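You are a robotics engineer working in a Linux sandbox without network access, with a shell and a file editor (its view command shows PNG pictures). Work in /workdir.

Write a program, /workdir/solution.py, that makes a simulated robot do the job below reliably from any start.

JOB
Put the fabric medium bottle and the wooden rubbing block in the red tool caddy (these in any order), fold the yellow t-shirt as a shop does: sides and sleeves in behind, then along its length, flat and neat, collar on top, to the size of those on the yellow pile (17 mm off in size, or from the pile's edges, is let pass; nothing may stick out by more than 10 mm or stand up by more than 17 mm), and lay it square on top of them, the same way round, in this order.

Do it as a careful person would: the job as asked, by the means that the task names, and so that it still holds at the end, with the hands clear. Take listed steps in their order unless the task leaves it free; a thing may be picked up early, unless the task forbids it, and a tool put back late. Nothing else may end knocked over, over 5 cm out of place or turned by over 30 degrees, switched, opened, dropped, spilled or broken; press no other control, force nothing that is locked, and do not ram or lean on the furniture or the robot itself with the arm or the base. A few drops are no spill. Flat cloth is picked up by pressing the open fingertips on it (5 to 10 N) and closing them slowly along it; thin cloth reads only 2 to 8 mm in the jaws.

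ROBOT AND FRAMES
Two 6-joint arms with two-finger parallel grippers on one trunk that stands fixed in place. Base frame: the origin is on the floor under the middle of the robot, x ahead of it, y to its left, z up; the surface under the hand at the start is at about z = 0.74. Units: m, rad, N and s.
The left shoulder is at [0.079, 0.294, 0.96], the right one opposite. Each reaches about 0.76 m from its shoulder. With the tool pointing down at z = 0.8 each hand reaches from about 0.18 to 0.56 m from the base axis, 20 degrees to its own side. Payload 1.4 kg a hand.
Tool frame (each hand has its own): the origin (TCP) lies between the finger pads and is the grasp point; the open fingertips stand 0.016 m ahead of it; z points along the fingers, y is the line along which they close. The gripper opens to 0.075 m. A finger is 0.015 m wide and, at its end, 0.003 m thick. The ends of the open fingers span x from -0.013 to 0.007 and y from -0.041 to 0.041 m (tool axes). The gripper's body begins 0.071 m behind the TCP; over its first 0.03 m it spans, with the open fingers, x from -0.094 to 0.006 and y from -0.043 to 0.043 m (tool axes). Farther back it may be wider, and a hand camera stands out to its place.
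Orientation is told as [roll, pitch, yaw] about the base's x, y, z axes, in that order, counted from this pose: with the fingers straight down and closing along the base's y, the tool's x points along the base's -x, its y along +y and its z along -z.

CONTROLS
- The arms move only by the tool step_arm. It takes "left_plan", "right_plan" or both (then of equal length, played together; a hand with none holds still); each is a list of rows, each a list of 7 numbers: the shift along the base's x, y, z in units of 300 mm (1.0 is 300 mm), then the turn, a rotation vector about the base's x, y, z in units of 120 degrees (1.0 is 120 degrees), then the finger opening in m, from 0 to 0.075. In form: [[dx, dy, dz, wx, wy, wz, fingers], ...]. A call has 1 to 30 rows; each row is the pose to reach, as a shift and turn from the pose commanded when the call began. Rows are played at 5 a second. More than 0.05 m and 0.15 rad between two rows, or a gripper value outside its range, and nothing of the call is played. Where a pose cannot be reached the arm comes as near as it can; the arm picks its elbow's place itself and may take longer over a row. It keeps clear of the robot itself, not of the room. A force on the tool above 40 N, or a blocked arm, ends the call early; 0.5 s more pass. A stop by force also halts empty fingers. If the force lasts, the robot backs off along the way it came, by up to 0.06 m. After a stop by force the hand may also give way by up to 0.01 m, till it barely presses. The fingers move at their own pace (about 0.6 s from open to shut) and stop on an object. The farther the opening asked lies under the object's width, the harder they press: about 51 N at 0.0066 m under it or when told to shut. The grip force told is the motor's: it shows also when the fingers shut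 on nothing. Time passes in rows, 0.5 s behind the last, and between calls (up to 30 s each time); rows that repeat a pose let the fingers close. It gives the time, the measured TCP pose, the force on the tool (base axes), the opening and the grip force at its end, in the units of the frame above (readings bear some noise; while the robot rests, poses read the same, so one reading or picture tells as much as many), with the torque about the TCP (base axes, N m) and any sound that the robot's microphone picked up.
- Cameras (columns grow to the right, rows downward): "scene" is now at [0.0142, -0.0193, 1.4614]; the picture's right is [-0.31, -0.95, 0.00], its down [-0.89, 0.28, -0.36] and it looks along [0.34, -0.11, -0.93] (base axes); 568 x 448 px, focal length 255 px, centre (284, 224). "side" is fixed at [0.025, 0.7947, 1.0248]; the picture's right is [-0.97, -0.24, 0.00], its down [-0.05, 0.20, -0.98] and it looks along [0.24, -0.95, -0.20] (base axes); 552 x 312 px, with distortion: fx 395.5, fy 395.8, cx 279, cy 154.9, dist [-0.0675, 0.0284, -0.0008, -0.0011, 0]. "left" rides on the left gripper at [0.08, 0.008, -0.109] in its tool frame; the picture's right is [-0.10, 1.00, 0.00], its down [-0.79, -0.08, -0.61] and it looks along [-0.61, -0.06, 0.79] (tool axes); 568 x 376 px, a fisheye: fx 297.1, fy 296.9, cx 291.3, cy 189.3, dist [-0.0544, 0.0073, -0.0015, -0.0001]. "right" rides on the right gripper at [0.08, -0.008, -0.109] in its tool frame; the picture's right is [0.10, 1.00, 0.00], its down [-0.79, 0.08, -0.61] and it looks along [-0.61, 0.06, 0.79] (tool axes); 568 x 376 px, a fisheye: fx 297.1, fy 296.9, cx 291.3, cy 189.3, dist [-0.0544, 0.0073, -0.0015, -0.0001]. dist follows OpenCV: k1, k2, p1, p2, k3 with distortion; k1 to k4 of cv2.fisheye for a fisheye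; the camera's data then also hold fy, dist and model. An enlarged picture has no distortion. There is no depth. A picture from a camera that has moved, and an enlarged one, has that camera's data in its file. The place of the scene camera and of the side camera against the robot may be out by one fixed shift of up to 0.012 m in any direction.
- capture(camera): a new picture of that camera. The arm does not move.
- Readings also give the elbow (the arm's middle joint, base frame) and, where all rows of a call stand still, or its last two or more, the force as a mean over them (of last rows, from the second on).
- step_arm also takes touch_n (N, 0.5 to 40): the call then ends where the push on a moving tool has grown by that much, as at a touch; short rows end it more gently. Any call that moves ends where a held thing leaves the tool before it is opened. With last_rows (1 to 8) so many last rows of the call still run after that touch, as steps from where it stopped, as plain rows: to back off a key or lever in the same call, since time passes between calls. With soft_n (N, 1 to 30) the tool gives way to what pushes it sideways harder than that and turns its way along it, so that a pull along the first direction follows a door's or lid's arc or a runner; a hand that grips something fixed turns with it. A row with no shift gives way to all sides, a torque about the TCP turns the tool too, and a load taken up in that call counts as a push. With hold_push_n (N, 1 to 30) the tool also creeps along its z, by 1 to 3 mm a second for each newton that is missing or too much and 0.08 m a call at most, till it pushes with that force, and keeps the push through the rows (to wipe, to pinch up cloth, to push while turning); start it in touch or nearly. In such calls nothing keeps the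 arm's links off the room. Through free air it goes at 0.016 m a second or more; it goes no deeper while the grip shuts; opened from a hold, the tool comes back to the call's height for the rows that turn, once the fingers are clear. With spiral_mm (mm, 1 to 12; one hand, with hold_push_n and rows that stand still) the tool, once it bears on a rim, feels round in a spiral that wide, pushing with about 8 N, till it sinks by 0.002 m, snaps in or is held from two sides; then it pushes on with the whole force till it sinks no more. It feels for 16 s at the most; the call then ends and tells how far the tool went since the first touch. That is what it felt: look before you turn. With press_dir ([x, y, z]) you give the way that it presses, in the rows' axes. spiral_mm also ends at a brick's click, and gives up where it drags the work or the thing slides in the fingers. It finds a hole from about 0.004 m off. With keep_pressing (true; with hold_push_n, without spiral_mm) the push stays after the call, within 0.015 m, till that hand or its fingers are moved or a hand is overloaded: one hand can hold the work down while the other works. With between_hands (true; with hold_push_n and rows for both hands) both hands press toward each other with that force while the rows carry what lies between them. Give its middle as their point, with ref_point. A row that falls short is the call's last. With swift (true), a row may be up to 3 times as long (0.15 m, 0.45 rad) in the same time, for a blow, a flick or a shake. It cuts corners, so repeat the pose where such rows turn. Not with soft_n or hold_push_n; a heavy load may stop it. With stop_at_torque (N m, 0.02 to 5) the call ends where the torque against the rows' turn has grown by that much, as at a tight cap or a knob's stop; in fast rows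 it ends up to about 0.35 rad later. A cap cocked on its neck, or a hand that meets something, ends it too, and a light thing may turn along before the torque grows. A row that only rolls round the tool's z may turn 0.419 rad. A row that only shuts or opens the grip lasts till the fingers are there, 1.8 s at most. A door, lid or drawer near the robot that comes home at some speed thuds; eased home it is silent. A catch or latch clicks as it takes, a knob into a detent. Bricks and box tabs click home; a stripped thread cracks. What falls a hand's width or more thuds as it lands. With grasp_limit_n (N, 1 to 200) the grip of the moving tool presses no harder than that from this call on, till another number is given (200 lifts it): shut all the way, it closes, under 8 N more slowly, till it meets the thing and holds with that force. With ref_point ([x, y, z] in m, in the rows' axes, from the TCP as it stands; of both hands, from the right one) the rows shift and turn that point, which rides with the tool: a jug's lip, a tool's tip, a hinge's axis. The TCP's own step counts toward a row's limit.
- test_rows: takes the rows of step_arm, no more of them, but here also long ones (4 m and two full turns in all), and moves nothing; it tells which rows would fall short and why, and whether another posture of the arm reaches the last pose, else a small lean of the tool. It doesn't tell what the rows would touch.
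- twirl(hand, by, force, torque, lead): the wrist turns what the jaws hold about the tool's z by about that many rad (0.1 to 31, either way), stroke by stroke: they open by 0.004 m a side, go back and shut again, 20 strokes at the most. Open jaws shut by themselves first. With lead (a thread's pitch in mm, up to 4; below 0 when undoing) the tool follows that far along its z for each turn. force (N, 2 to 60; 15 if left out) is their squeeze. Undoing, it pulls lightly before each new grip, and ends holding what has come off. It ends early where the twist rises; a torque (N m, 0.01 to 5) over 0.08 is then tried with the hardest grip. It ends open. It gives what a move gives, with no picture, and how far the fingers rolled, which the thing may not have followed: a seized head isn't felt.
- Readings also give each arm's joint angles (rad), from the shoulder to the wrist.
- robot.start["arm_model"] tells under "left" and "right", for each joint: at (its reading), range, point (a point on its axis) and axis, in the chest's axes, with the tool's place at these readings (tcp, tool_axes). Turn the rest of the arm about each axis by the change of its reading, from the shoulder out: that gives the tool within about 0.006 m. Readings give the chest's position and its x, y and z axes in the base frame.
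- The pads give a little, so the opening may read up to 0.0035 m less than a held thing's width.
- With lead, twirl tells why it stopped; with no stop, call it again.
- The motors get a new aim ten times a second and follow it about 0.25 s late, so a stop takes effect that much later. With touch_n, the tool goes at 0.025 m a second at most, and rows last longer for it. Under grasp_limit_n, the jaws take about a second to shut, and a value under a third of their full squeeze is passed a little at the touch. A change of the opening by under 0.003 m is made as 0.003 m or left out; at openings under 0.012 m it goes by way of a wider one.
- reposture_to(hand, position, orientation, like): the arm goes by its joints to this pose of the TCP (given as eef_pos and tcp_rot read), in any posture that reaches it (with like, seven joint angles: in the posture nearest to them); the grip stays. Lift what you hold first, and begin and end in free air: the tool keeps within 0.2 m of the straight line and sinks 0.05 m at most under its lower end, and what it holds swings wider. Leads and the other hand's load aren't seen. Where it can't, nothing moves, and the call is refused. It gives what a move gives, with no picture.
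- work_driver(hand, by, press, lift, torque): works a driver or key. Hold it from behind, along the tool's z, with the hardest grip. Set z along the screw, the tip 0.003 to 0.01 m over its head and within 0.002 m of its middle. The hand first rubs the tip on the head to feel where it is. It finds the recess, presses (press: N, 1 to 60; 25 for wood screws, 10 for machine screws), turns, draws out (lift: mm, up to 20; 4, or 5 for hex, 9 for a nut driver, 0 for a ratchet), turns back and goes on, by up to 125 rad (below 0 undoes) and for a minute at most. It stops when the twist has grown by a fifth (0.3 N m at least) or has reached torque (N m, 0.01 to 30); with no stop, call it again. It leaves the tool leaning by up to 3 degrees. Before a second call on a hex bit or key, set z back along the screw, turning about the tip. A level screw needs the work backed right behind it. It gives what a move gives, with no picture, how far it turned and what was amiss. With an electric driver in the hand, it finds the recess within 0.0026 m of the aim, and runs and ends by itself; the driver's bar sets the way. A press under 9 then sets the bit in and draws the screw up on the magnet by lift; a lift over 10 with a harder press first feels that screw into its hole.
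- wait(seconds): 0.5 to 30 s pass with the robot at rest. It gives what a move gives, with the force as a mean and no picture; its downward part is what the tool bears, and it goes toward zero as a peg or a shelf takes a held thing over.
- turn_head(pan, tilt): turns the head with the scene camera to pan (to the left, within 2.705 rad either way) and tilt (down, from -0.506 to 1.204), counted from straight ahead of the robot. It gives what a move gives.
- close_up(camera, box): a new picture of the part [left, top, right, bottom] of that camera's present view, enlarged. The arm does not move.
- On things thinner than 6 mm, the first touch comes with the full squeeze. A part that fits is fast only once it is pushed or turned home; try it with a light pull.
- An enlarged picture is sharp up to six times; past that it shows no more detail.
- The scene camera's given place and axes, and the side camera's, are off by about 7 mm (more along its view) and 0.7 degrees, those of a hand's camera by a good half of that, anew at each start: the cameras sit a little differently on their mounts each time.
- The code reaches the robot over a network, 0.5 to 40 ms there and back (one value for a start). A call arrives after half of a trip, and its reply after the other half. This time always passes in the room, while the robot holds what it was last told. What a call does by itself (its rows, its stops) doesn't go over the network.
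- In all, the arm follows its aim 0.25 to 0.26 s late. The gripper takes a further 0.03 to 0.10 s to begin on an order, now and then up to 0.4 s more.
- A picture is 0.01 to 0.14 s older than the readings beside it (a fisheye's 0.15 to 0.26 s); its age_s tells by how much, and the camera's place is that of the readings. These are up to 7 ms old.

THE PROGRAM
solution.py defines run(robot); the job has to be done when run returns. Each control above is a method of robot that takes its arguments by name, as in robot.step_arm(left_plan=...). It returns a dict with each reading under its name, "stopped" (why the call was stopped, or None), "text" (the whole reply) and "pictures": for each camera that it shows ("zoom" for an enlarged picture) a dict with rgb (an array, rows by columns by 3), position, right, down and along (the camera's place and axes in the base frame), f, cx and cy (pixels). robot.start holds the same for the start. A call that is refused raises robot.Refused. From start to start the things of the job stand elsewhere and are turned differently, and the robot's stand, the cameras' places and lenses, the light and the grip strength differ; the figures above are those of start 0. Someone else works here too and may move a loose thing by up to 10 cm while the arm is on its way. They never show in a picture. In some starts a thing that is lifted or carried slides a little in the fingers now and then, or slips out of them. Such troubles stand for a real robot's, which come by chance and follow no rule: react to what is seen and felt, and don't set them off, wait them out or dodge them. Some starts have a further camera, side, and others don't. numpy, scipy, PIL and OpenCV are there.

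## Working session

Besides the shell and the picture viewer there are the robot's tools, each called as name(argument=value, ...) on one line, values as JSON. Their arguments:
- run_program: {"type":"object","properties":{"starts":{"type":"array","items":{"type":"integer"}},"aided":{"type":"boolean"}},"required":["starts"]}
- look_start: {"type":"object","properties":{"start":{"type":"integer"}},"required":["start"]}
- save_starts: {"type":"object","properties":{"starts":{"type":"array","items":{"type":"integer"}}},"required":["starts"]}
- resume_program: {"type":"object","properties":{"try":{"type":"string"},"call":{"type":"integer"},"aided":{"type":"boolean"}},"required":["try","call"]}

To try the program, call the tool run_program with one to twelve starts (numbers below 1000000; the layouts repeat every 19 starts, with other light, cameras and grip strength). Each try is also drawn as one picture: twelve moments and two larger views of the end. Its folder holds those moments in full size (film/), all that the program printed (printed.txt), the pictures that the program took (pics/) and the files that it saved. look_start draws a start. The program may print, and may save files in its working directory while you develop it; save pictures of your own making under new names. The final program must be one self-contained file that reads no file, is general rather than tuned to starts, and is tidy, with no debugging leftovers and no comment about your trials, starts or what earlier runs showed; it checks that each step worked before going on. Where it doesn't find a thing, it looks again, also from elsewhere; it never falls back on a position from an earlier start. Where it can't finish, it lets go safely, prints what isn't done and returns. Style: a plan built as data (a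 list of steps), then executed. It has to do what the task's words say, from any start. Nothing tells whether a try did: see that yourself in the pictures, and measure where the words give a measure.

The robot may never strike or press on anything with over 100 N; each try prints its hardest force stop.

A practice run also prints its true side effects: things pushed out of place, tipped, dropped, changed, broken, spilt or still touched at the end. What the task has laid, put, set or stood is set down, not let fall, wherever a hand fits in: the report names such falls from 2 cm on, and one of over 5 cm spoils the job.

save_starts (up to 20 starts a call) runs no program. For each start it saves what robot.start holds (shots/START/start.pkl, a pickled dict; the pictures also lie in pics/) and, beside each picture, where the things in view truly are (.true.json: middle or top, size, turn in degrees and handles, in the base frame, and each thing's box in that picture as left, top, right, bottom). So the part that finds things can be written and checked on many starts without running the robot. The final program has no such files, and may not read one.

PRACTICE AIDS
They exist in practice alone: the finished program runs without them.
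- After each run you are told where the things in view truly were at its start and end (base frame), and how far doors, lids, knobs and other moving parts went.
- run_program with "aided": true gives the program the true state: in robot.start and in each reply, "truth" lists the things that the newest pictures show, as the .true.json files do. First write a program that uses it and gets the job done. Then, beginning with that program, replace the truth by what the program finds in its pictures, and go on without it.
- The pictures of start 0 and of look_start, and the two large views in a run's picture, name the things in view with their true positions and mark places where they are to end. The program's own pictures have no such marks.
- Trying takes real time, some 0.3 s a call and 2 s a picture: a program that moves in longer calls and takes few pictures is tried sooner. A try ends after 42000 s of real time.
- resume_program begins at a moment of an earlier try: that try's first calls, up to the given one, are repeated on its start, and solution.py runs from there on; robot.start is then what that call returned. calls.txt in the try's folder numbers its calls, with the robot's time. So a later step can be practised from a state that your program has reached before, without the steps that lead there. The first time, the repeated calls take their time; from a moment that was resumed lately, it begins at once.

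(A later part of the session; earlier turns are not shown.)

```bash
cd /workdir; cat src/d_arms.py
```

```text
# ---------------------------------------------------------------- arms

SHOULDERS = {"left": np.array([0.06, 0.3, 0.96]), "right": np.array([0.06, -0.3, 0.96])}
OTHER = {"left": "right", "right": "left"}
UPPER_ARM, FOREARM, CRANK = 0.264, np.hypot(0.245, 0.06), np.arctan2(0.06, 0.245)
JOINT_LOWS = np.array([-1.536, 0.035, -1.536, 0.035, -2.059]) + 0.05
JOINT_HIGHS = np.array([2.059, 3.054, 1.536, 3.107, 2.059]) - 0.05
LEAST_SLACK = 0.022
FINGERS_DOWN = np.diag([-1.0, 1.0, -1.0])
TCP_TO_TIP = np.array([-0.003, 0.0, 0.016])
# What sticks out of a hand, in tool axes from the fingertips: the wrist, the camera, the racks and
# the heels of the fingers; and the room that each, and last the wrist's motor, needs from things.
HAND_PARTS = np.array([(-0.041, 0, -0.1823), (0.083, 0, -0.125), (-0.04, 0.08, -0.10), (-0.04, -0.08, -0.10),
                       (-0.091, 0.043, -0.087), (-0.091, -0.043, -0.087)])
PART_ROOM = np.array([0.05, 0.028, 0.02, 0.02, 0.008, 0.008, 0.046])
WRIST_MOTOR = 0.06
# The room that the upper arm, the forearm and the hand's parts need from the other arm.
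ARM_ROOM = np.array([0.085] * 4 + [0.065] + [0.075] * 5 + [0.05] + [0.075, 0.025, 0.02, 0.02, 0.012, 0.012, 0.02])
# Boxes as (least corner, greatest corner).
TABLE = (-1, -2, 0), (2, 2, TABLE_Z + 0.008)
PLATFORM = (-1, -0.46, 0), (0.163, 0.46, 0.9)
ROW_SHIFT, ROW_TURN = 0.045, 0.14
DOWNWARD = {"press_dir": [0, 0, -1]}


def lean_changes(most_yaw, most_roll):
    """Changes of (yaw, pitch, roll), the least disturbing first."""
    changes = np.stack(np.meshgrid(np.arange(-most_yaw, most_yaw + 1, 6), np.arange(-60, 61, 2),
                                   np.arange(-most_roll, most_roll + 1, 3)), -1).reshape(-1, 3)
    return changes[np.argsort(np.square(changes * [1.5, 1, 1]).sum(1), kind="stable")]


ANY_CHANGES, PINCH_CHANGES = lean_changes(12, 63), lean_changes(18, 3)
PUSH_CHANGES, CRAMPED_CHANGES = lean_changes(0, 9), lean_changes(42, 21)


def attitude(lean):
    """Tool axes for (yaw, pitch, roll). Pitch swings the fingertips ahead, roll swings them to the left."""
    yaw, pitch, roll = np.moveaxis(np.asarray(lean, float), -1, 0)
    return Rotation.from_euler("ZXY", np.stack([yaw, roll, -pitch], -1), degrees=True).as_matrix() @ FINGERS_DOWN


@dataclass(frozen=True)
class Pose:
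    """Where the fingertips are, how the hand leans and how far it is open."""
    tip: np.ndarray
    lean: np.ndarray
    opening: float

    @property
    def tcp(self):
        return self.tip - attitude(self.lean) @ TCP_TO_TIP

    def shifted(self, shift):
        return replace(self, tip=self.tip + shift)

    def opened(self, opening):
        return replace(self, opening=opening)

    def towards(self, other, part):
        return Pose(self.tip + part * (other.tip - self.tip),
                    np.add(self.lean, part * np.subtract(other.lean, self.lean)), other.opening)

    def row_to(self, other):
        turn = Rotation.from_matrix(attitude(other.lean) @ attitude(self.lean).T).as_rotvec()
        return [*(other.tcp - self.tcp) / 0.3, *turn / np.radians(120), other.opening]


PARKED = {"left": Pose(np.array([0.38, 0.42, 1.12]), (15, 60, 0), 0.045),
          "right": Pose(np.array([0.42, -0.42, 1.28]), (-15, 80, 0), 0.045)}


def arm_shape(hand, tip, axes):
    """For each set of tool axes: points along the arm, and how much more it could stretch (0 past a joint's end)."""
    parts = tip + HAND_PARTS @ axes.transpose(0, 2, 1)
    wrist = parts[:, 0] - SHOULDERS[hand]
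    azimuth = np.arctan2(wrist[:, 1], wrist[:, 0])
    turned = Rotation.from_euler("z", -azimuth[:, None]).as_matrix() @ axes @ FINGERS_DOWN
    pitch = np.arctan2(turned[:, 0, 2], turned[:, 2, 2])
    # Places in the arm's plane are complex numbers: up + outward * 1j.
    far = wrist[:, 2] + 1j * (np.hypot(wrist[:, 0], wrist[:, 1]) - 0.02) + 0.074 * np.exp(1j * pitch)
    bend = np.arccos(np.clip((abs(far) ** 2 - UPPER_ARM ** 2 - FOREARM ** 2) / (2 * UPPER_ARM * FOREARM), -1, 1))
    shoulder = np.angle(far) - np.angle(UPPER_ARM + FOREARM * np.exp(1j * bend))
    joints = np.stack([shoulder, bend + CRANK, pitch + np.pi - shoulder - bend - CRANK,
                       np.arccos(np.clip(turned[:, 1, 2], -1, 1)), np.arctan2(turned[:, 1, 0], turned[:, 1, 1])], 1)
    chain = np.hstack([np.outer(np.exp(1j * shoulder), np.linspace(0.05, UPPER_ARM, 5)),
                       far[:, None] - np.outer(np.exp(1j * (shoulder + bend + CRANK)), np.linspace(0.245, 0, 6)),
                       (far - (0.074 - 1j * WRIST_MOTOR) * np.exp(1j * pitch))[:, None]])
    outward, azimuth = chain.imag + 0.02, azimuth[:, None]
    links = SHOULDERS[hand] + np.stack([outward * np.cos(azimuth), outward * np.sin(azimuth), chain.real], -1)
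    within = ((joints > JOINT_LOWS) & (joints < JOINT_HIGHS)).all(1)
    return np.concatenate([links[:, :-1], parts, links[:, -1:]], 1), (UPPER_ARM + FOREARM - abs(far)) * within


def spaced(at, ends, pace):
    """Evenly spaced rows ({hand: pose}) from one row to another."""
    need = 0.0
    for hand, end in ends.items():
        yaw, pitch, roll = np.radians(np.abs(np.subtract(end.lean, at[hand].lean)))
        need = max(need, np.linalg.norm(end.tip - at[hand].tip) / pace, np.hypot(yaw + pitch, roll) / ROW_TURN)
    count = max(1, int(np.ceil(need - 1e-6)))
    return [{hand: at[hand].towards(end, k / count) for hand, end in ends.items()} for k in range(1, count + 1)]


class Arms:
    """Moves the hands. Poses are as the scene camera sees them; `offset` is that less what a hand reads."""

    def __init__(self, robot):
        self.robot = robot
        self.reading = robot.start
        self.obstacles = {"table": TABLE}
        self.offset = {hand: np.zeros(3) for hand in HANDS}
        self.aim = {hand: self.measured(hand) for hand in HANDS}

    def width(self, hand):
        return self.reading[hand + "_width"]

    def measured(self, hand):
        turn = Rotation.from_euler("xyz", self.reading[hand + "_tcp_rot"])
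        yaw, roll, pitch = turn.as_euler("ZXY", degrees=True)
        tip = self.reading[hand + "_eef_pos"] + turn.apply(FINGERS_DOWN @ TCP_TO_TIP) + self.offset[hand]
        return Pose(tip, np.array([yaw, -pitch, roll]), min(self.width(hand), 0.075))

    def set_offset(self, hand, offset):
        self.aim[hand] = self.aim[hand].shifted(offset - self.offset[hand])
        self.offset[hand] = offset

    def allows(self, hand, tip, leans, other=None, margin=0.005, slack=LEAST_SLACK):
        """For each lean, whether the hand can be at tip with it, clear of things and of the other hand's pose."""
        points, spare = arm_shape(hand, tip - self.offset[hand], attitude(np.atleast_2d(leans)))
        free = spare > slack
        parts = points[:, -len(PART_ROOM):]
        for low, high in [PLATFORM, *(np.subtract(box, self.offset[hand]) for box in self.obstacles.values())]:
            free &= (np.linalg.norm(parts - np.clip(parts, low, high), axis=2) > PART_ROOM).all(1)
        if other is not None:
            others = arm_shape(OTHER[hand], other.tip - self.offset[OTHER[hand]], attitude([other.lean]))[0][0]
            gaps = np.linalg.norm(points[free][:, :, None] - others, axis=3) - ARM_ROOM - ARM_ROOM[:, None]
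            free[free] = (gaps > margin).all((1, 2))
        return free

    def posture(self, hand, pose, changes=ANY_CHANGES, **limits):
        """The pose, leaning as little otherwise as the arm needs; None if no lean will do."""
        for some in np.split(changes, [1, 100, 500, 1500, 3000, 6000]):
            if len(some):
                free = self.allows(hand, pose.tip, pose.lean + some, **limits)
                if free.any():
                    return replace(pose, lean=pose.lean + some[free.argmax()])
        return None

    def move(self, ways, pace=ROW_SHIFT):
        """Takes each hand through its list of poses, leaning as it has to. Returns whether they got through."""
        for margin in (0.005, 0.02, 0.035):
            rows = self._route(ways, pace, margin)
            samples = [rows[k] for k in np.linspace(0, len(rows) - 1, min(len(rows), 30)).round().astype(int)]
            if "fall short" not in self.robot.test_rows(**self._plans(samples))["text"]:
                return self.play(rows)
        raise Trouble("an arm finds no clear way")

    def _route(self, ways, pace, margin):
        """The rows along the ways. Where both hands move, the left one makes room for the right one."""
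        rows, at = [], self.aim
        for leg in zip(*ways.values()):
            ends = dict(zip(ways, leg))
            for row in spaced(at, ends, pace):
                for hand in sorted(row, reverse=True):
                    other = None if hand == "right" and "left" in row else {**self.aim, **row}[OTHER[hand]]
                    row[hand] = (self.posture(hand, row[hand], other=other, margin=margin)
                                 or self.posture(hand, row[hand], other=other, margin=-0.01, slack=0.008) or row[hand])
                rows.append(row)
            at = ends
        return rows

    def _plans(self, rows):
        return {hand + "_plan": [self.aim[hand].row_to(row[hand]) for row in rows] for hand in rows[0]}

    def play(self, rows, pace=ROW_SHIFT, **options):
        """Plays rows ({hand: pose}) as they are. Returns whether they ran to their end."""
        rows = [row for at, ends in zip([self.aim] + rows, rows) for row in spaced(at, ends, pace)]
        for part in np.array_split(np.array(rows), -(-len(rows) // 30)):
            self.reading = self.robot.step_arm(**self._plans(part), **options)
            ended = self.reading["stopped"] is None and "out of reach" not in self.reading["text"]
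            for hand, pose in part[-1].items():
                self.aim[hand] = pose if ended else self.measured(hand).opened(pose.opening)
                if "hold_push_n" in options:
                    sink = self.measured(hand).tip[2] - 0.006 - self.aim[hand].tip[2]
                    self.aim[hand] = self.aim[hand].shifted(sink * UP)
            if not ended:
                return False
        return True

    def settle(self, goals, keep=np.eye(3)):
        """Takes up most of the lag of the soft joints. `keep` projects out directions that must not be forced."""
        misses = {hand: keep @ (goal.tip - self.measured(hand).tip) for hand, goal in goals.items()}
        row = {hand: self.aim[hand].shifted(np.clip(0.7 * miss, -0.012, 0.012))
               for hand, miss in misses.items() if np.linalg.norm(miss) > 0.0035}
        if row:
            self.play([row])

    def grip(self, hands, opening, **options):
        return self.play([{hand: self.aim[hand].opened(opening) for hand in hands}], **options)

    def touch_down(self, hands, force):
        """Lets the hands creep down until they press with the force. Returns whether all of them do."""
        for _ in range(6):
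            heights = {hand: self.measured(hand).tip[2] for hand in hands}
            self.play([{hand: self.aim[hand] for hand in hands}] * 3, hold_push_n=force, **DOWNWARD)
            hands = [hand for hand, z in heights.items()
                     if z - self.measured(hand).tip[2] > 0.0015 or self.reading[hand + "_wrist_force"][2] < force]
            if not hands:
                break
        return not hands

    def park(self, hands=HANDS, rise=0.05):
        """Takes the hands out of the scene camera's way, where the commanded poses are set anew."""
        self.move({hand: [self.aim[hand].shifted(rise * UP), PARKED[hand]] for hand in hands})
        for hand in hands:
            turn = Rotation.from_matrix(attitude(self.aim[hand].lean) @ FINGERS_DOWN)
            self.reading = self.robot.reposture_to(
                hand=hand, position=(self.aim[hand].tcp - self.offset[hand]).tolist(),
                orientation=turn.as_euler("xyz").tolist(), like=list(self.reading[hand + "_joint angles"]))
```

```bash
cd /workdir; cat src/e_job.py
```

```text
# ---------------------------------------------------------------- the job

class Job:
    """The robot, and what is known of the table."""

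    def __init__(self, robot):
        self.robot = robot
        self.arms = Arms(robot)
        self.overview = None
        self.scene_error = np.zeros(6)
        self.table_edge = None
        self.shirt = None
        self.pile = None
        self.pile_top = None
        self.pile_home = None
        self.caddy = None
        self.things = {}

    def scene_view(self, picture):
        view = View(picture)
        return view.moved(self.scene_error, view.position)

    def look_round(self):
        self.overview = self.scene_view(self.robot.capture(camera="scene")["pictures"]["scene"])
        return self.overview

    def look(self, box):
        """An enlarged scene picture of a box on the table."""
        corners = [(x, y, z) for x in box[:2] for y in box[2:] for z in (TABLE_Z, TABLE_Z + 0.1)]
        pixels = np.clip(self.overview.project(corners), 0, self.overview.light.shape[::-1]).astype(int)
        reply = self.robot.close_up(camera="scene", box=[*pixels.min(0).tolist(), *pixels.max(0).tolist()])
        return self.scene_view(reply["pictures"]["zoom"])

    def sight(self, hand, outline):
        """Learns where a hand truly is from how its camera sees a known outline. Returns its view if it does."""
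        view = View(self.robot.capture(camera=hand)["pictures"][hand])
        view.position = view.position + self.arms.offset[hand]
        tip = self.arms.measured(hand).tip
        motion, matched = register(view, outline, tip, [0.008, 0.008, 0.006, 0.04, 0.04, 0.04])
        if matched < 160 or np.linalg.norm(motion[:3]) > 0.04:
            return None
        self.arms.set_offset(hand, self.arms.offset[hand] + motion[:3])
        return view.moved(motion, tip)

    def home_in(self, goals, outlines, rounds=3):
        """Brings the hands to their goals by sight, and returns how far each then trails its command.

        They come in from above and from the left each time, which takes up the play in the joints alike.
        """
        arms = self.arms
        lags = {hand: np.zeros(3) for hand in goals}
        run_ups = {hand: raised(0.028 * unit(heading(goal.tip - SHOULDERS[hand]) + 90), 0.02)
                   for hand, goal in goals.items()}
        for _ in range(rounds):
            arms.move({hand: [goal.shifted(run_ups[hand] - lags[hand]), goal.shifted(-lags[hand])]
                       for hand, goal in goals.items()})
            for hand in goals:
                self.sight(hand, outlines[hand])
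            lags = {hand: arms.measured(hand).tip - arms.aim[hand].tip for hand in goals}
            if all(np.linalg.norm(LEVEL @ (goal.tip - arms.measured(hand).tip)) < 0.004 for hand, goal in goals.items()):
                break
        return lags

    def avoid(self, name, points, top):
        box = box_round(points, 0.0)
        self.arms.obstacles[name] = ((box[0], box[2], 0.0), (box[1], box[3], top))

    def set_pile(self, frame, top):
        self.pile, self.pile_top = frame, top
        self.avoid("pile", frame.at(CORNERS * [FOLDED_LENGTH, FOLDED_WIDTH]), top)


def shirt_box(frame):
    return box_round(frame.place(SHIRT_OUTLINE), 0.03)


def see_print(job, near, z):
    """Looks for the print on top of the pile, first near a point, then all over the table. Also returns the view."""
    for _ in range(3):
        box = box_round(near, 0.19)
        view = job.look(box)
        for oval in find_prints(view, box, z):
            if not is_shirts_print(job, oval) and np.linalg.norm(oval.origin - near) < 0.12:
                return oval, view
        ovals = find_prints(job.look(TABLE_AREA), TABLE_AREA, z)
        near = next((oval.at(-PRINT_ON_PILE) for oval in ovals if not is_shirts_print(job, oval)), near)
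    raise Trouble("the pile is not in view")


def is_shirts_print(job, oval):
    return job.shirt is not None and np.linalg.norm(oval.origin - job.shirt.at(PRINT_ON_SHIRT)) < 0.1


def see_pile(job, near):
    """The frame of the top shirt of the pile: the origin in its middle, u toward the collar."""
    oval, view = see_print(job, near, PILE_Z)
    guess = oval.shifted(-PRINT_ON_PILE)
    return (fit_outline(view, guess, PILE_OUTLINE) or [guess])[0]


def survey(job):
    """Finds the shirt, the pile and the table's edge, and brings the cameras and the hands to agree."""
    arms = job.arms
    arms.park(rise=0.0)
    for pan, tilt in ((-0.15, 1.0), (-0.3, 1.1), (0.0, 0.9)):
        job.robot.turn_head(pan=pan, tilt=tilt)
        guess = guess_shirt(job.look_round())
        view = guess and job.look(shirt_box(guess))
        fit = guess and fit_outline(view, guess, SHIRT_OUTLINE, tilt=0.02)
        if fit:
            break
    else:
        raise Trouble("no flat t-shirt in view")
    shirt, job.scene_error = fit
    outline = chart(view.moved(job.scene_error, view.position), shirt_box(shirt), CLOTH_Z)
    arms.move({"left": [Pose(raised(shirt.at((0.1, 0.15)), 0.88), (-30, 0, 0), 0.045)],
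               "right": [Pose(raised(shirt.at((0.28, -0.13)), 0.88), (0, 20, 0), 0.045)]})
    for hand in HANDS:
        job.sight(hand, outline)
    common = np.mean(list(arms.offset.values()), 0) * [1, 1, 0]
    job.scene_error[:3] -= common
    job.shirt = Frame(shirt.origin - common[:2], shirt.angle)
    for hand in HANDS:
        arms.set_offset(hand, arms.offset[hand] - common)
    arms.park(rise=0.0)

    view = job.look_round()
    green = view.patches(view.colour("table"), TABLE_AREA, [TABLE_Z], 0.01, cell=0.002)[0]
    job.table_edge = np.percentile(green[:, 0], 0.2)
    arms.obstacles["wall"] = ((-1, -2, 0), (2, green[:, 1].min() - 0.012, 2))
    others = [patch.mean(0) for patch in cloth_patches(view, TABLE_AREA, [PILE_Z], 0.02, cell=0.003)
              if np.linalg.norm(patch.mean(0) - job.shirt.at(SHIRT_MIDDLE)) > 0.2]
    job.pile_home = see_pile(job, (others or [job.shirt.origin])[0])
    job.set_pile(job.pile_home, PILE_Z)


# ---------------------------------------------------------------- the caddy

@dataclass(frozen=True)
class Thing:
    """Something to be put away. `place` and `set_yaws` are in the caddy's frame."""
    name: str
    find: object
    size: tuple
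    height: float
    grip_height: float
    opening: float
    place: tuple
    set_yaws: tuple


BOTTLE = Thing("bottle", find_bottle, (0.04, 0.04), 0.1, 0.052, 0.075, (-0.05, 0.008), (-10, -30, 10))
BLOCK = Thing("block", find_block, (0.07, 0.042), 0.034, 0.026, 0.064, (0.032, -0.003), (12, 24, 36))
CARRY_HEIGHT = 0.06
CADDY_VIEWPOINT = (-0.05, -0.15)


def in_caddy(job, frame):
    return (abs(job.caddy.local(frame.origin)) < CADDY_SIZE / 2 - 0.015).all()


def look_for(job, thing):
    """Looks for a thing and the caddy, first where they are kept, then all over the table."""
    middle = job.shirt.at(SHIRT_MIDDLE)
    for box in ((job.table_edge - 0.01, middle[0] + 0.17, middle[1] + 0.08, middle[1] + 0.52),
                (job.table_edge - 0.01, middle[0] + 0.35, middle[1] - 0.3, middle[1] + 0.6)):
        view = job.look(box)
        job.caddy = find_caddy(view, box) or job.caddy
        job.things = {other: other.find(view, box) for other in (BOTTLE, BLOCK)}
        if job.things[thing] and job.caddy:
            job.avoid("caddy", job.caddy.at(CORNERS * CADDY_SIZE), TABLE_Z + CADDY_HEIGHT)
            return job.things[thing]
    return None


def finger_room(job, thing, grip):
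    """The least gap between the open fingers, set round `grip`, and whatever stands beside a thing."""
    fingers = grip.at([(0, side * (thing.opening / 2 + 0.003)) for side in (1, -1)])
    others = [(frame, other.size) for other, frame in job.things.items() if frame and other is not thing]
    return min(np.linalg.norm(np.maximum(abs(frame.local(fingers)) - np.divide(size, 2), 0), axis=1).min()
               for frame, size in others + [(job.caddy, CADDY_SIZE)])


def roomiest(job, thing, grip):
    """The grip, shifted sideways so that a finger beside a neighbour goes down the middle of the gap."""
    play = (thing.opening - thing.size[1]) / 2
    return grip.shifted((0, max(np.linspace(-0.005, 0.005, 11), key=lambda aside: min(
        finger_room(job, thing, grip.shifted((0, aside))), play - abs(aside)))))


def hold_pose(thing, point, floor, lean):
    return Pose(raised(point, TABLE_Z + floor + thing.grip_height) + attitude(lean) @ TCP_TO_TIP, lean, thing.opening)


def grips(job, thing, frame):
    """The left hand's poses for taking a thing and for setting it in the caddy, with one pitch for both."""
    azimuth = heading(frame.origin - SHOULDERS["left"][:2])
    if thing is BOTTLE:
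        yaws = sorted(0.7 * azimuth + np.array(sorted(range(-80, 81, 10), key=abs)),
                      key=lambda yaw: -min(finger_room(job, thing, Frame(frame.origin, yaw)), 0.025))
    else:
        yaws = [(frame.angle - azimuth + 70) % 180 + azimuth - 70]
    for yaw, pitch, set_yaw in itertools.product(yaws, sorted(range(-36, 40, 2), key=abs), thing.set_yaws):
        poses = (hold_pose(thing, roomiest(job, thing, Frame(frame.origin, yaw)).origin, 0.0, (yaw, pitch, 0)),
                 hold_pose(thing, job.caddy.at(thing.place), 0.004, (job.caddy.angle + set_yaw, pitch, 0)))
        if all(job.arms.allows("left", pose.tip, pose.lean)[0] for pose in poses):
            return poses
    raise Trouble(f"the {thing.name} is out of reach")


def left_hand_view(job):
    return job.sight("left", job.shirt.place(SHIRT_OUTLINE))


def hover_over(job, thing, frame):
    """Brings the left hand over a thing, following it if it has been moved. Returns where it is."""
    for _ in range(3):
        take, _ = grips(job, thing, frame)
        job.arms.move({"left": [replace(take, tip=raised(take.tip, max(TABLE_Z + thing.height + 0.03, 0.825)))]})
        view = left_hand_view(job)
        seen = thing.find(view, box_round(frame.origin, 0.15)) if view else frame
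        if seen is None or np.linalg.norm(seen.origin - frame.origin) < 0.025:
            return seen
        frame = seen
    return None


def holds(job, thing):
    return abs(job.arms.width("left") - thing.size[1]) < 0.011


def pick_up(job, thing, take):
    arms = job.arms
    above = take.shifted(0.048 * UP)
    arms.move({"left": [replace(take, tip=raised(take.tip, arms.aim["left"].tip[2])), above]}, 0.03)
    for _ in range(2):
        arms.settle({"left": above}, keep=LEVEL)
    sink = max(arms.measured("left").tip[2] - take.tip[2], 0.04)
    arms.play([{"left": arms.aim["left"].shifted(-sink * UP)}], pace=0.01, touch_n=12)
    if arms.measured("left").tip[2] > take.tip[2] + 0.009:
        return False
    arms.grip(["left"], 0.0, grasp_limit_n=35)
    return holds(job, thing) and arms.move({"left": [take.shifted(CARRY_HEIGHT * UP).opened(0.0)]}, 0.03)


def set_in_caddy(job, thing, put):
    """Looks at the caddy from beside it, then lowers what the left hand holds onto its floor."""
    arms = job.arms
    above = put.shifted(CARRY_HEIGHT * UP).opened(0.0)
    if not arms.move({"left": [replace(above, tip=raised(job.caddy.at(CADDY_VIEWPOINT), above.tip[2]))]}, 0.03):
        return
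    view = left_hand_view(job)
    caddy = view and find_caddy(view, box_round(job.caddy.origin, 0.25)) or job.caddy
    above = above.shifted(raised(caddy.at(thing.place) - job.caddy.at(thing.place), 0.0))
    if not arms.move({"left": [above.shifted(raised(-0.1 * caddy.axes[1], 0.0)), above]}, 0.03):
        return
    for _ in range(2):
        arms.settle({"left": above})
        arms.play([{"left": arms.aim["left"].shifted(-(CARRY_HEIGHT + 0.012) * UP)}], pace=0.008, touch_n=6)
        if arms.measured("left").tip[2] < put.tip[2] + 0.024 or not holds(job, thing):
            return
        inward = caddy.at(np.multiply(thing.place, (0.6, 0))) - caddy.at(thing.place)
        arms.play([{"left": above}, {"left": (above := above.shifted(raised(inward, 0.0)))}], pace=0.03)


def set_down_and_clear(job, hand, thing):
    """Lowers whatever the hand still holds until it is borne, opens the fingers and parks the hand."""
    arms = job.arms
    lowest = TABLE_Z + thing.grip_height - 0.024
    if holds(job, thing) and arms.measured(hand).tip[2] > lowest + 0.036:
        arms.play([{hand: replace(arms.aim[hand], tip=raised(arms.aim[hand].tip, lowest))}], pace=0.008, touch_n=6)
    arms.grip([hand], max(0.056, arms.aim[hand].opening), grasp_limit_n=200)
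    arms.park([hand], rise=max(0.88 - arms.aim[hand].tip[2], 0.0))


def put_in_caddy(job, thing):
    for _ in range(6):
        frame = look_for(job, thing)
        if frame is None:
            continue
        if in_caddy(job, frame):
            job.avoid(thing.name, frame.at(CORNERS * 0.024), TABLE_Z + thing.height + 0.004)
            return
        frame = hover_over(job, thing, frame)
        if frame:
            take, put = grips(job, thing, frame)
            if pick_up(job, thing, take):
                set_in_caddy(job, thing, put)
        set_down_and_clear(job, "left", thing)
    raise Trouble(f"the {thing.name} is not in the caddy")
```

```bash
cd /workdir; cat src/f_fold.py src/g_run.py
```

```text
# ---------------------------------------------------------------- cloth

PINCH_OPENING, PINCH_PUSH = 0.045, 5
BOTH_PLIES, ONE_PLY = 0.0023, 0.0013
RIDGE, HOVER = 0.018, 0.062


def touching_height(pose):
    """How high the fingertips' middle is when their lowest corner is on the cloth."""
    return CLOTH_Z + np.abs(np.sin(np.radians(pose.lean[1:]))) @ [0.01, pose.opening / 2]


def pinch_pose(job, hand, point, yaw, pitch, **limits):
    pose = Pose(raised(point, CLOTH_Z + 0.005), np.array([yaw, pitch, 0]), PINCH_OPENING)
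    return job.arms.posture(hand, pose, PINCH_CHANGES, **limits)


def pinch(job, places, outline, least=BOTH_PLIES):
    """Presses the open fingertips on the cloth and closes them along it.

    places gives each hand's (point, yaw, pitch); outline is cloth for the hands' cameras to go by.
    """
    arms = job.arms

    def poses(height, widening):
        found = {hand: pinch_pose(job, hand, *place) or pinch_pose(job, hand, *place, slack=0.012)
                 for hand, place in places.items()}
        if None in found.values():
            raise Trouble("the shirt is out of reach")
        return {hand: pose.shifted(height * UP).opened(pose.opening + widening) for hand, pose in found.items()}

    for attempt in range(4):
        lags = job.home_in(poses(HOVER, 0.005 * attempt), dict.fromkeys(places, outline), 1 if attempt else 3)
        low = poses(0.012, 0.005 * attempt)
        arms.play([{hand: pose.shifted(-lags[hand]) for hand, pose in low.items()}], pace=0.02)
        if arms.touch_down(places, PINCH_PUSH):
            for hand, pose in low.items():
                error = touching_height(pose) - arms.measured(hand).tip[2]
                arms.set_offset(hand, arms.offset[hand] + np.clip(error, -0.02, 0.02) * UP)
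        arms.grip(places, 0.0, hold_push_n=PINCH_PUSH, **DOWNWARD)
        places = {hand: place for hand, place in places.items()
                  if not (least if attempt < 2 else ONE_PLY) <= arms.width(hand) < 0.016}
        if not places:
            return
        arms.play([{hand: arms.aim[hand].shifted(0.01 * UP).opened(low[hand].opening) for hand in places}])
    raise Trouble("the fingers get no hold on the shirt")


def carry_cloth(job, ways, pace):
    if not job.arms.move(ways, pace):
        raise Trouble("an arm was stopped while it carried the shirt")
    if min(map(job.arms.width, ways)) < 0.001:
        raise Trouble("the shirt slipped out of the fingers")


def let_go(job, outward):
    """Opens the fingers so that they wipe the pinched ridge outward, and takes the hands away."""
    arms, outward = job.arms, raised(outward, 0.0)
    arms.play([{hand: arms.aim[hand].shifted(0.008 * outward).opened(0.024) for hand in HANDS}])
    arms.move({hand: [arms.aim[hand].shifted(0.008 * outward + 0.03 * UP)] for hand in HANDS}, pace=0.02)
    arms.park(rise=0.06)


# ---------------------------------------------------------------- the sides

HEM_POINT, SHOULDER_POINT = np.array([0.02, 0.092]), np.array([0.392, 0.092])
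NEAREST_HEM, STRIP_ANGLE, STRIP_Y = 0.24, -5.0, 0.02
TAUT = 0.012
# The way of the held line as (distance to the right of where it ends, height): hanging free, down to
# the right so that the right side lies face down, and back over it so that the left side goes under.
ZIGZAG = [(0.0, 0.355)] * 4 + [(0.066, 0.312), (0.217, 0.166), (0.184, 0.166), (0.068, 0.052), (RIDGE, 0.012)]


def locate_shirt(job, guess, outline):
    for _ in range(2):
        view = job.look(shirt_box(guess))
        fit = fit_outline(view, guess, outline)
        if fit:
            return fit[0], chart(view, shirt_box(fit[0]), CLOTH_Z)
        guess = guess_shirt(job.look_round()) or guess
    raise Trouble("the shirt does not lie flat where it can be seen")


def take_hem(job):
    """Pinches the left fold line at the hem, and draws the shirt in till the right hand reaches its other end."""
    arms = job.arms
    shirt, outline = locate_shirt(job, job.shirt, SHIRT_OUTLINE)
    pinch(job, {"left": (shirt.at(HEM_POINT), shirt.angle, 0)}, outline)
    draw = (HEM_POINT - SHIRT_MIDDLE) / np.linalg.norm(HEM_POINT - SHIRT_MIDDLE)
    for pull in np.arange(0, 0.16, 0.005):
        job.shirt = shirt.shifted(pull * draw)
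        right = pinch_pose(job, "right", job.shirt.at(SHOULDER_POINT), shirt.angle, 25, slack=0.035)
        if job.shirt.origin[0] < 0.212 or (right and right.lean[1] < 34):
            break
    hem = arms.measured("left").tip + raised(job.shirt.origin - shirt.origin, 0.008)
    left = Pose(hem, np.array([*arms.aim["left"].lean[:2], -10]), 0.0)
    right = pinch_pose(job, "right", job.shirt.at(SHOULDER_POINT), shirt.angle, 25)
    carry_cloth(job, {"left": [arms.posture("left", left, other=right, margin=0.025) or left]}, 0.02)


def take_shoulder(job):
    job.shirt, outline = locate_shirt(job, job.shirt, SHIRT_OUTLINE[SHIRT_OUTLINE[:, 0] > 0.24])
    pinch(job, {"right": (job.shirt.at(SHOULDER_POINT), job.shirt.angle, 25)}, outline)


def fold_sides(job):
    """Lifts the shirt by the held line and lays it down in a zigzag, which puts both sides in behind."""
    arms = job.arms
    y = min(STRIP_Y, arms.obstacles["caddy"][0][1] - 0.015)
    crease = Frame(np.array([np.clip(job.table_edge, NEAREST_HEM, NEAREST_HEM + 0.015), y]), STRIP_ANGLE)
    held = {hand: arms.measured(hand) for hand in HANDS}
    line = held["right"].tip - held["left"].tip
    ways = {}
    for hand, u in (("left", -TAUT / 2), ("right", np.linalg.norm(line) + TAUT / 2)):
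        lean = np.array([arms.aim[hand].lean[0] + crease.angle - heading(line), arms.aim[hand].lean[1], 0])
        ways[hand] = [replace(arms.aim[hand], tip=held[hand].tip + 0.04 * UP)]
        ways[hand] += [Pose(raised(crease.at((HEM_POINT[0] + u, -aside)), CLOTH_Z + height), lean, 0.0)
                       for aside, height in ZIGZAG]
    carry_cloth(job, ways, pace=0.025)
    across = raised(crease.axes[1], 0.0)
    arms.settle({hand: way[-1] for hand, way in ways.items()}, keep=np.outer(across, across))
    let_go(job, crease.axes[1])
    job.shirt = crease.shifted((0, -FOLDED_WIDTH / 2))


def shirt_points(job):
    """The points that the partly folded shirt covers, and its edges in space."""
    box = box_round(job.shirt.at(SHIRT_MIDDLE + CORNERS * [0.45, FOLDED_WIDTH]), 0.06)
    for _ in range(2):
        view = job.look(box)
        patches = cloth_patches(view, box, [CLOTH_Z + 0.004], 0.04)
        if patches:
            points = min(patches, key=lambda patch: np.linalg.norm(patch.mean(0) - job.shirt.at(SHIRT_MIDDLE)))
            inside, outline = cKDTree(points[::7]), []
            for z, inner in ((CLOTH_Z + 0.004, False), (CLOTH_Z + 0.011, True)):
                edges = chart(view, box, z)
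                cover = inside.query_ball_point(edges[:, :2], 0.01, return_length=True)
                outline.append(edges[(cover > 0) & ((cover > 36) == inner)])
            return points, np.vstack(outline)
        box = TABLE_AREA
    raise Trouble("the shirt is not in view")


def side_line(frame, points, side):
    """A frame along the left (1) or right (-1) edge of the shirt, and how far the edge strays from it."""
    u, v = frame.local(points).T
    stations = np.arange(0.06, 0.39, 0.01)
    edge = np.array([side * np.max(side * v[abs(u - station) < 0.002], initial=-1.0) for station in stations])
    slope, offset = np.polyfit(stations, edge, 1)
    stray = np.abs(edge - offset - slope * stations).max()
    return Frame(frame.at((0, offset)), frame.angle + np.degrees(np.arctan(slope))), stray


def measure_strip(job):
    """The frame of the side-folded shirt (origin at the collar's tips), its width and its edges."""
    points, outline = shirt_points(job)
    left, right = (side_line(job.shirt, points, side)[0] for side in (1, -1))
    job.shirt = Frame((left.origin + right.origin) / 2, (left.angle + right.angle) / 2)
    width = np.linalg.norm(left.at(SHIRT_MIDDLE) - right.at(SHIRT_MIDDLE))
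    u, v = job.shirt.local(points).T
    collar = np.mean([u[(side * v > 0) & (side * v < 0.07)].max() for side in (1, -1)])
    return job.shirt.shifted((collar, 0)), width, outline


# ---------------------------------------------------------------- the pile

# How the right hand may be held to push the pile from its left (1) or right (-1) side, as (yaw, pitch).
PUSH_LEANS = {1: [(90, -12), (-90, 44)], -1: [(-90, 0)]}
PUSH_GAP, PUSH_DOWN = 0.02, 4


def stroke(job, goal, side, lean, changes):
    """The right hand's poses, as far as it reaches, for pushing the pile to goal, and where the pile then is.

    Where the hand has to turn or roll, its fingers close up, so that both tips stay near the pile's foot.
    """
    pile, poses, reached = job.pile, [], job.pile
    way = pile.local(goal.origin)
    contact = (-0.055 * np.clip(way[0] / max(abs(way[1]), 0.01), -0.5, 0.5), side * FOLDED_WIDTH / 2)
    frames = [pile.shifted((0, side * PUSH_GAP))] + [
        Frame(pile.at(part * way), pile.angle + part * (goal.angle - pile.angle))
        for part in np.linspace(0, 1, 2 + int(abs(way[1]) / 0.015))]
    for frame in frames:
        job.set_pile(frame if poses else pile, job.pile_top)
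        square = Pose(raised(frame.at(contact), TABLE_Z + 0.01), np.array([frame.angle + lean[0], lean[1], 0]), 0.075)
        pose = job.arms.posture("right", square, changes, slack=0.016)
        if pose is None:
            break
        askew = np.sin(np.radians(abs(pose.lean - square.lean)[::2].max()))
        poses.append(pose.opened(min(0.075, 0.011 / max(askew, 0.01))))
        reached = job.pile
    job.set_pile(pile, job.pile_top)
    return poses, reached


def push_pile(job, goal, side):
    """Slides the pile toward goal with the fingertips on the table against its foot. Returns whether the hand could."""
    arms = job.arms
    changes = [PUSH_CHANGES, CRAMPED_CHANGES] if side < 0 else [PUSH_CHANGES[:9]]
    poses, end = max((stroke(job, goal, side, *way) for way in itertools.product(PUSH_LEANS[side], changes)),
                     key=lambda found: len(found[0]))
    if len(poses) < 3:
        return False
    arms.move({"right": [poses[0].shifted(raised((0, 0.02), 0.085))]})
    if side < 0:
        job.sight("right", job.pile.place(PILE_OUTLINE))
    arms.move({"right": [poses[0].shifted(0.055 * UP)]}, pace=0.015)
    arms.settle({"right": poses[0]}, keep=LEVEL)
    arms.play([{"right": replace(poses[0], tip=arms.aim["right"].tip - 0.045 * UP)}], pace=0.012)
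    if arms.touch_down(["right"], PINCH_PUSH) and arms.measured("right").tip[2] < TABLE_Z + 0.03:
        level = arms.aim["right"].tip[2] - poses[0].tip[2]
        arms.play([{"right": pose.shifted(level * UP)} for pose in poses[1:]], hold_push_n=PUSH_DOWN, **DOWNWARD)
        job.set_pile(end, job.pile_top)
        arms.play([{"right": arms.aim["right"].shifted(raised(0.02 * side * end.axes[1], 0.012))}])
    arms.park(["right"], rise=0.09)
    return True


def fetch_pile(job):
    """Slides the pile up beside the shirt."""
    _, width, _ = measure_strip(job)
    for _ in range(4):
        job.set_pile(see_pile(job, job.pile.origin), PILE_Z)
        goal = Frame(np.array([max(0.37, job.table_edge + 0.085), 0.0]), np.clip(job.pile.angle, 0, 8))
        overlap = job.shirt.local(goal.at(CORNERS * [FOLDED_LENGTH, FOLDED_WIDTH]))[:, 1].max() + width / 2
        goal = Frame(goal.origin - (0, overlap + 0.03), goal.angle)
        if job.pile.origin[1] > goal.origin[1] - 0.025:
            return
        if not push_pile(job, goal, -1):
            break
    raise Trouble("the pile does not come within reach of both hands")


# The last fold: how far it lies from the collar, and how far each pinch is from the middle line.
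FOLD_FROM_COLLAR, PINCH_ASIDE = 0.24, 0.045
# The way of the held fold as (place along the pile, height over it).
LAYING = [(0.12, 0.235)] * 4 + [(0.12, 0.205), (-0.07, 0.052), (-0.108, 0.028)]
# How the hands are held for it, as (yaw, pitch): leaning apart, with their bodies side by side.
FOLD_LEANS = {"left": (-98, 38), "right": (78, 36)}


def fold_onto_pile(job):
    """Lifts the shirt by its middle, so that it hangs doubled, and lays it on the pile, collar first."""
    arms, pile = job.arms, job.pile
    strip, width, outline = measure_strip(job)

    def over_pile(hand, u, v, height, opening=0.0):
        return Pose(raised(pile.at((u, v)), PILE_Z + height), np.array([*FOLD_LEANS[hand], 0]), opening)

    at_strip = dict(arms.offset)
    lags = job.home_in({hand: over_pile(hand, -0.1, side * (PINCH_ASIDE + 0.01), HOVER, 0.06) for hand, side in SIDES.items()},
                       {hand: pile.place(PILE_FROM[side]) for hand, side in SIDES.items()}, rounds=1)
    at_pile = dict(arms.offset)
    for hand in HANDS:
        arms.set_offset(hand, at_strip[hand])

    pinch(job, {hand: (strip.at((-FOLD_FROM_COLLAR, side * PINCH_ASIDE)), *FOLD_LEANS[hand])
                for hand, side in SIDES.items()}, outline)
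    held = {hand: arms.measured(hand) for hand in HANDS}
    print("held", {hand: strip.local(held[hand].tip) for hand in HANDS}, arms.offset, at_pile, lags)
    carry_cloth(job, {hand: [replace(arms.aim[hand], tip=held[hand].tip + 0.268 * UP)] for hand in HANDS}, 0.025)
    job.hook("lifted")
    ways = {}
    for hand, side in SIDES.items():
        arms.set_offset(hand, at_pile[hand])
        u, v = strip.local(held[hand].tip) + (FOLD_FROM_COLLAR, side * 0.003)
        ways[hand] = [over_pile(hand, u + along, v, height).shifted(-lags[hand]) for along, height in LAYING]
    carry_cloth(job, ways, 0.022)
    job.hook("laid")
    let_go(job, -pile.axes[0])
    job.shirt = None
    job.set_pile(pile, PILE_Z + 0.025)


def return_pile(job):
    """Pushes the pile back to its place, following it by the print of the shirt that now lies on top."""
    home = job.pile_home
    marker, _ = see_print(job, job.pile.origin, job.pile_top)
    slip, twist = marker.local(job.pile.origin), job.pile.angle - marker.angle
    for _ in range(4):
        if home.local(job.pile.origin)[1] < 0.01 or not push_pile(job, home, 1):
            break
        marker, _ = see_print(job, job.pile.origin, job.pile_top)
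        job.set_pile(Frame(marker.at(slip), marker.angle + twist), job.pile_top)
    if np.linalg.norm(home.local(job.pile.origin)) > 0.04:
        raise Trouble("the pile is not back in its place")


# ---------------------------------------------------------------- the plan

PLAN = [
    ("look over the table", survey),
    ("put the bottle in the caddy", put_in_caddy, BOTTLE),
    ("put the block in the caddy", put_in_caddy, BLOCK),
    ("take the shirt by the hem", take_hem),
    ("take the shirt by the shoulder", take_shoulder),
    ("fold the sides and sleeves in behind", fold_sides),
    ("draw the pile within reach of both hands", fetch_pile),
    ("fold the shirt along its length and lay it on the pile", fold_onto_pile),
    ("slide the pile back to its place", return_pile),
]


def run(robot):
    job = Job(robot)
    for number, (name, action, *arguments) in enumerate(PLAN):
        try:
            action(job, *arguments)
        except (Trouble, robot.Refused) as trouble:
            print(f"Stopped: {trouble}. Not done: " + "; ".join(step[0] for step in PLAN[number:]) + ".")
            return
    print("Done.")
```

```bash
cd /workdir; cat dev/dry.py; cat dev/dry_stubs.py; cat dev/lg.sh; cat dev/zo.py; ls runs | tail -30; nproc; free -g
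```

```text
"""kinematic dry run of the cloth steps with vision stubbed"""
import sys,pickle,time; sys.path[:0]=['/workdir/dev','/workdir']
import numpy as np, main as M
from main import *
np.set_printoptions(precision=3,suppress=True,linewidth=190)
XY=[(.193,-.14),(.243,-.19),(.293,-.29),(.193,-.19),(.343,-.14),(.193,-.19),(.243,-.14),(.293,-.19),(.293,-.24),(.343,-.19),(.243,-.19),(.243,-.24),(.193,-.24),(.343,-.14),(.293,-.29),(.243,-.24),(.293,-.14),(.193,-.24),(.193,-.09)]
P=[(.338,-.506,10),(.424,-.567,-5),(.425,-.682,3),(.321,-.572,14),(.444,-.469,-2),(.379,-.571,-4),(.395,-.537,-5),(.44,-.583,-4),(.416,-.618,8),(.498,-.587,1),(.368,-.542,-5),(.406,-.611,10),(.345,-.611,5),(.501,-.533,5),(.483,-.669,-10),(.394,-.614,-16),(.391,-.537,-1),(.324,-.644,5),(.404,-.485,-1)]
LAY={k:XY[k]+P[k] for k in range(19)}; LAY[98]=(.343,-.24,.51,-.64,8); LAY[99]=(.293,-.29,.49,-.69,-12)
V='-v' in sys.argv; Q='-q' in sys.argv
class Mock:
    class Refused(Exception): pass
    def __init__(s):
        s.start=pickle.load(open('/workdir/shots/0/start.pkl','rb')); s.st=dict(s.start,stopped=None,text=''); s.t=0; s.reset()
    def reset(s): s.stat=dict(slackL=9,slackR=9,gap=9,room=9,turn=0)
    def pose(s,h):
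        turn=Rotation.from_euler('xyz',s.st[h+'_tcp_rot']).as_matrix()@FINGERS_DOWN
        return np.array(s.st[h+'_eef_pos'])+turn@TCP_TO_TIP,turn
    def test_rows(s,**k): return {'text':'every row is in reach'}
    def reposture_to(s,hand,position,orientation,like):
        s.st[hand+'_eef_pos']=np.array(position); s.st[hand+'_tcp_rot']=np.array(orientation); s.cmd.pop(hand,None); return dict(s.st)
    cmd={}
    def step_arm(s,**kw):
        hs=[h for h in HANDS if h+'_plan' in kw]; base={h:(np.array(s.st[h+'_eef_pos'])-s.cmd.pop(h,0)*UP,Rotation.from_euler('xyz',s.st[h+'_tcp_rot'])) for h in hs}
        n=len(kw[hs[0]+'_plan'])
        for i in range(n):
            for h in hs:
                r=kw[h+'_plan'][i]; p=base[h][0]+np.array(r[:3])*.3; R=Rotation.from_rotvec(np.array(r[3:6])*np.radians(120))*base[h][1]
                prev=np.array(kw[h+'_plan'][i-1]) if i else np.zeros(7)
                assert np.linalg.norm(np.array(r[:3])-prev[:3])*.3<.05,(h,i)
                turn=(R*Rotation.from_euler('xyz',s.st[h+'_tcp_rot']).inv()).magnitude(); assert turn<.15,turn
                s.st[h+'_eef_pos']=p; s.st[h+'_tcp_rot']=R.as_euler('xyz'); s.st[h+'_width']=max(r[6],.003); s.st[h+'_wrist_force']=[0,0,8]
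                if 'hold_push_n' in kw: s.st[h+'_eef_pos']=p+(.7475-s.pose(h)[0][2])*UP; s.cmd[h]=.006
            sh={h:arm_shape(h,s.pose(h)[0],s.pose(h)[1][None]) for h in HANDS}
            gap=(np.linalg.norm(sh['left'][0][0][:,None]-sh['right'][0][0],axis=2)-ARM_ROOM-ARM_ROOM[:,None]).min()
            room=min((np.linalg.norm((q:=sh[h][0][0][-len(PART_ROOM):])-np.clip(q,lo,hi),axis=1)-PART_ROOM).min() for h in HANDS for nm,(lo,hi) in [*job.arms.obstacles.items(),('p',PLATFORM)] if nm!='pile')
            for k,v in dict(slackL=sh['left'][1][0],slackR=sh['right'][1][0],gap=gap,room=room).items(): s.stat[k]=min(s.stat[k],round(float(v),3))
            if V and (i%3==2 or i==n-1 or min(sh[h][1][0] for h in hs)<.005):
                job.arms.reading=s.st; print('   ',*[f"{h[0]} {job.arms.measured(h).tip} {job.arms.measured(h).lean.round()} {s.st[h+'_width']:.3f}" for h in hs],round(gap,3),round(room,3),[round(float(sh[h][1][0]),3) for h in hs])
        s.t+=n*.2+.5; return dict(s.st)
M.print=lambda *a:None
exec(open('/workdir/dev/dry_stubs.py').read())
for k in [int(a) for a in sys.argv[1:] if a[0]!='-'] or LAY:
    x0,yc,px,py,pa=LAY[k]; m=Mock(); job=Job(m); job.arms.park(rise=0)
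    job.shirt=Frame(np.array([x0,yc]),0.); job.table_edge=x0-.045; job.pile_home=Frame(np.array([px,py]),pa); job.set_pile(job.pile_home,PILE_Z)
    job.arms.obstacles['wall']=((-1,-2,0),(2,yc-.555,2)); job.avoid('caddy',np.array([x0+.155,yc+.385])+CORNERS*CADDY_SIZE,.78)
    job.avoid('bottle',np.array([x0+.105,yc+.393])+CORNERS*.024,.844)
    job.sight=lambda *a:None; job.hook=lambda *a:None
    print('==',k,LAY[k])
    for name,action,*a in PLAN[3:]:
        m.reset(); t0=m.t; c0=time.process_time()
        if V: print(name)
        try: action(job,*a)
        except Trouble as e: print('  TROUBLE',name,e); break
        st=m.stat
        if not Q or min(st['slackL'],st['slackR'])<.012 or st['gap']<-.005 or st['room']<-.003:
            print(f'  {action.__name__:15s} t={m.t-t0:.0f} cpu={time.process_time()-c0:.1f}',m.stat,*([job.pile.origin,round(job.pile.angle)] if 'pile' in action.__name__ else [job.arms.aim[h].tip for h in HANDS]+[job.arms.aim[h].lean.round() for h in HANDS] if 'take' in action.__name__ else []))
M.locate_shirt=lambda job,g,o:(g,None); M.measure_strip=lambda job:(job.shirt.shifted((.45,0)),.184,None); M.see_pile=lambda job,near:job.pile
M.see_print=lambda job,near,z:(job.pile,None)
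#!/bin/sh
# lg.sh RUN START FROMSTEP [TOSTEP]
awk -v a=$3 -v b=${4:-99} '/^=====/{k=$2} k>=a&&k<=b' /workdir/runs/$1_start$2/log.txt | grep -v "None ..stops so far\|^saved\|^  File\|^    [a-z^]\|Traceback\|TRUTH.*pile0" | sed -e 's/rt=[0-9]* //' -e 's/array//g' -e 's/t=None //' -e "s/ {'camera.*//" -e 's/\[".*//' -e 's/  */ /g' | cut -c1-${W:-150}
"""zo.py RUN starts(comma) from_index [max]: ortho views of zoom pictures"""
import sys,glob,json; sys.path.insert(0,'/workdir/dev'); sys.path.insert(0,'/workdir')
from cam import load
from main import *
run=sys.argv[1]; starts=sys.argv[2].split(','); first=int(sys.argv[3]); mx=int(sys.argv[4]) if len(sys.argv)>4 else 4
box=eval(sys.argv[5]) if len(sys.argv)>5 else (.14,.76,-.48,.14); cell=float(sys.argv[6]) if len(sys.argv)>6 else .0016
rows=[]
for s in starts:
    fs=[f for f in sorted(glob.glob(f'/workdir/runs/{run}_start{s}/pics/*_zoom.png')) if int(f.split('/')[-1][:3])>=first]
    row=[]
    for f in fs:
        p=load(f); v=View(p)
        g=np.stack(np.meshgrid(np.arange(box[1],box[0],-cell),np.arange(box[3],box[2],-cell),indexing='ij'),-1)
        px=(v.project(raised(g,.745))-.5).astype(np.float32)
        im=cv2.remap(np.ascontiguousarray(p['rgb']),px[...,0],px[...,1],cv2.INTER_AREA)
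        if (im.sum(2)>0).mean()<.55 and len(sys.argv)<=5: continue
        cv2.putText(im,f'{s}:'+f.split('/')[-1][:3],(3,14),0,.5,(255,255,255),1)
        row.append(im)
    row=row[:mx]; row+=[row[0]*0]*(mx-len(row)); rows.append(np.hstack(row))
cv2.imwrite('/workdir/dev/t.png',np.vstack(rows)[...,::-1])
015_start10
015_start105
015_start29
015_start48
015_start67
015_start86
016_start10
016_start17
016_start18
016_start2
016_start4
016_start9
017_start10
017_start17
017_start18
017_start2
017_start4
017_start9
018_start1
018_start11
018_start12
018_start13
018_start14
018_start15
018_start16
018_start17
018_start33
018_start36
018_start4
018_start8
2
               total        used        free      shared  buff/cache   available
Mem:               3           0           3           0           0           3
Swap:              0           0           0
```

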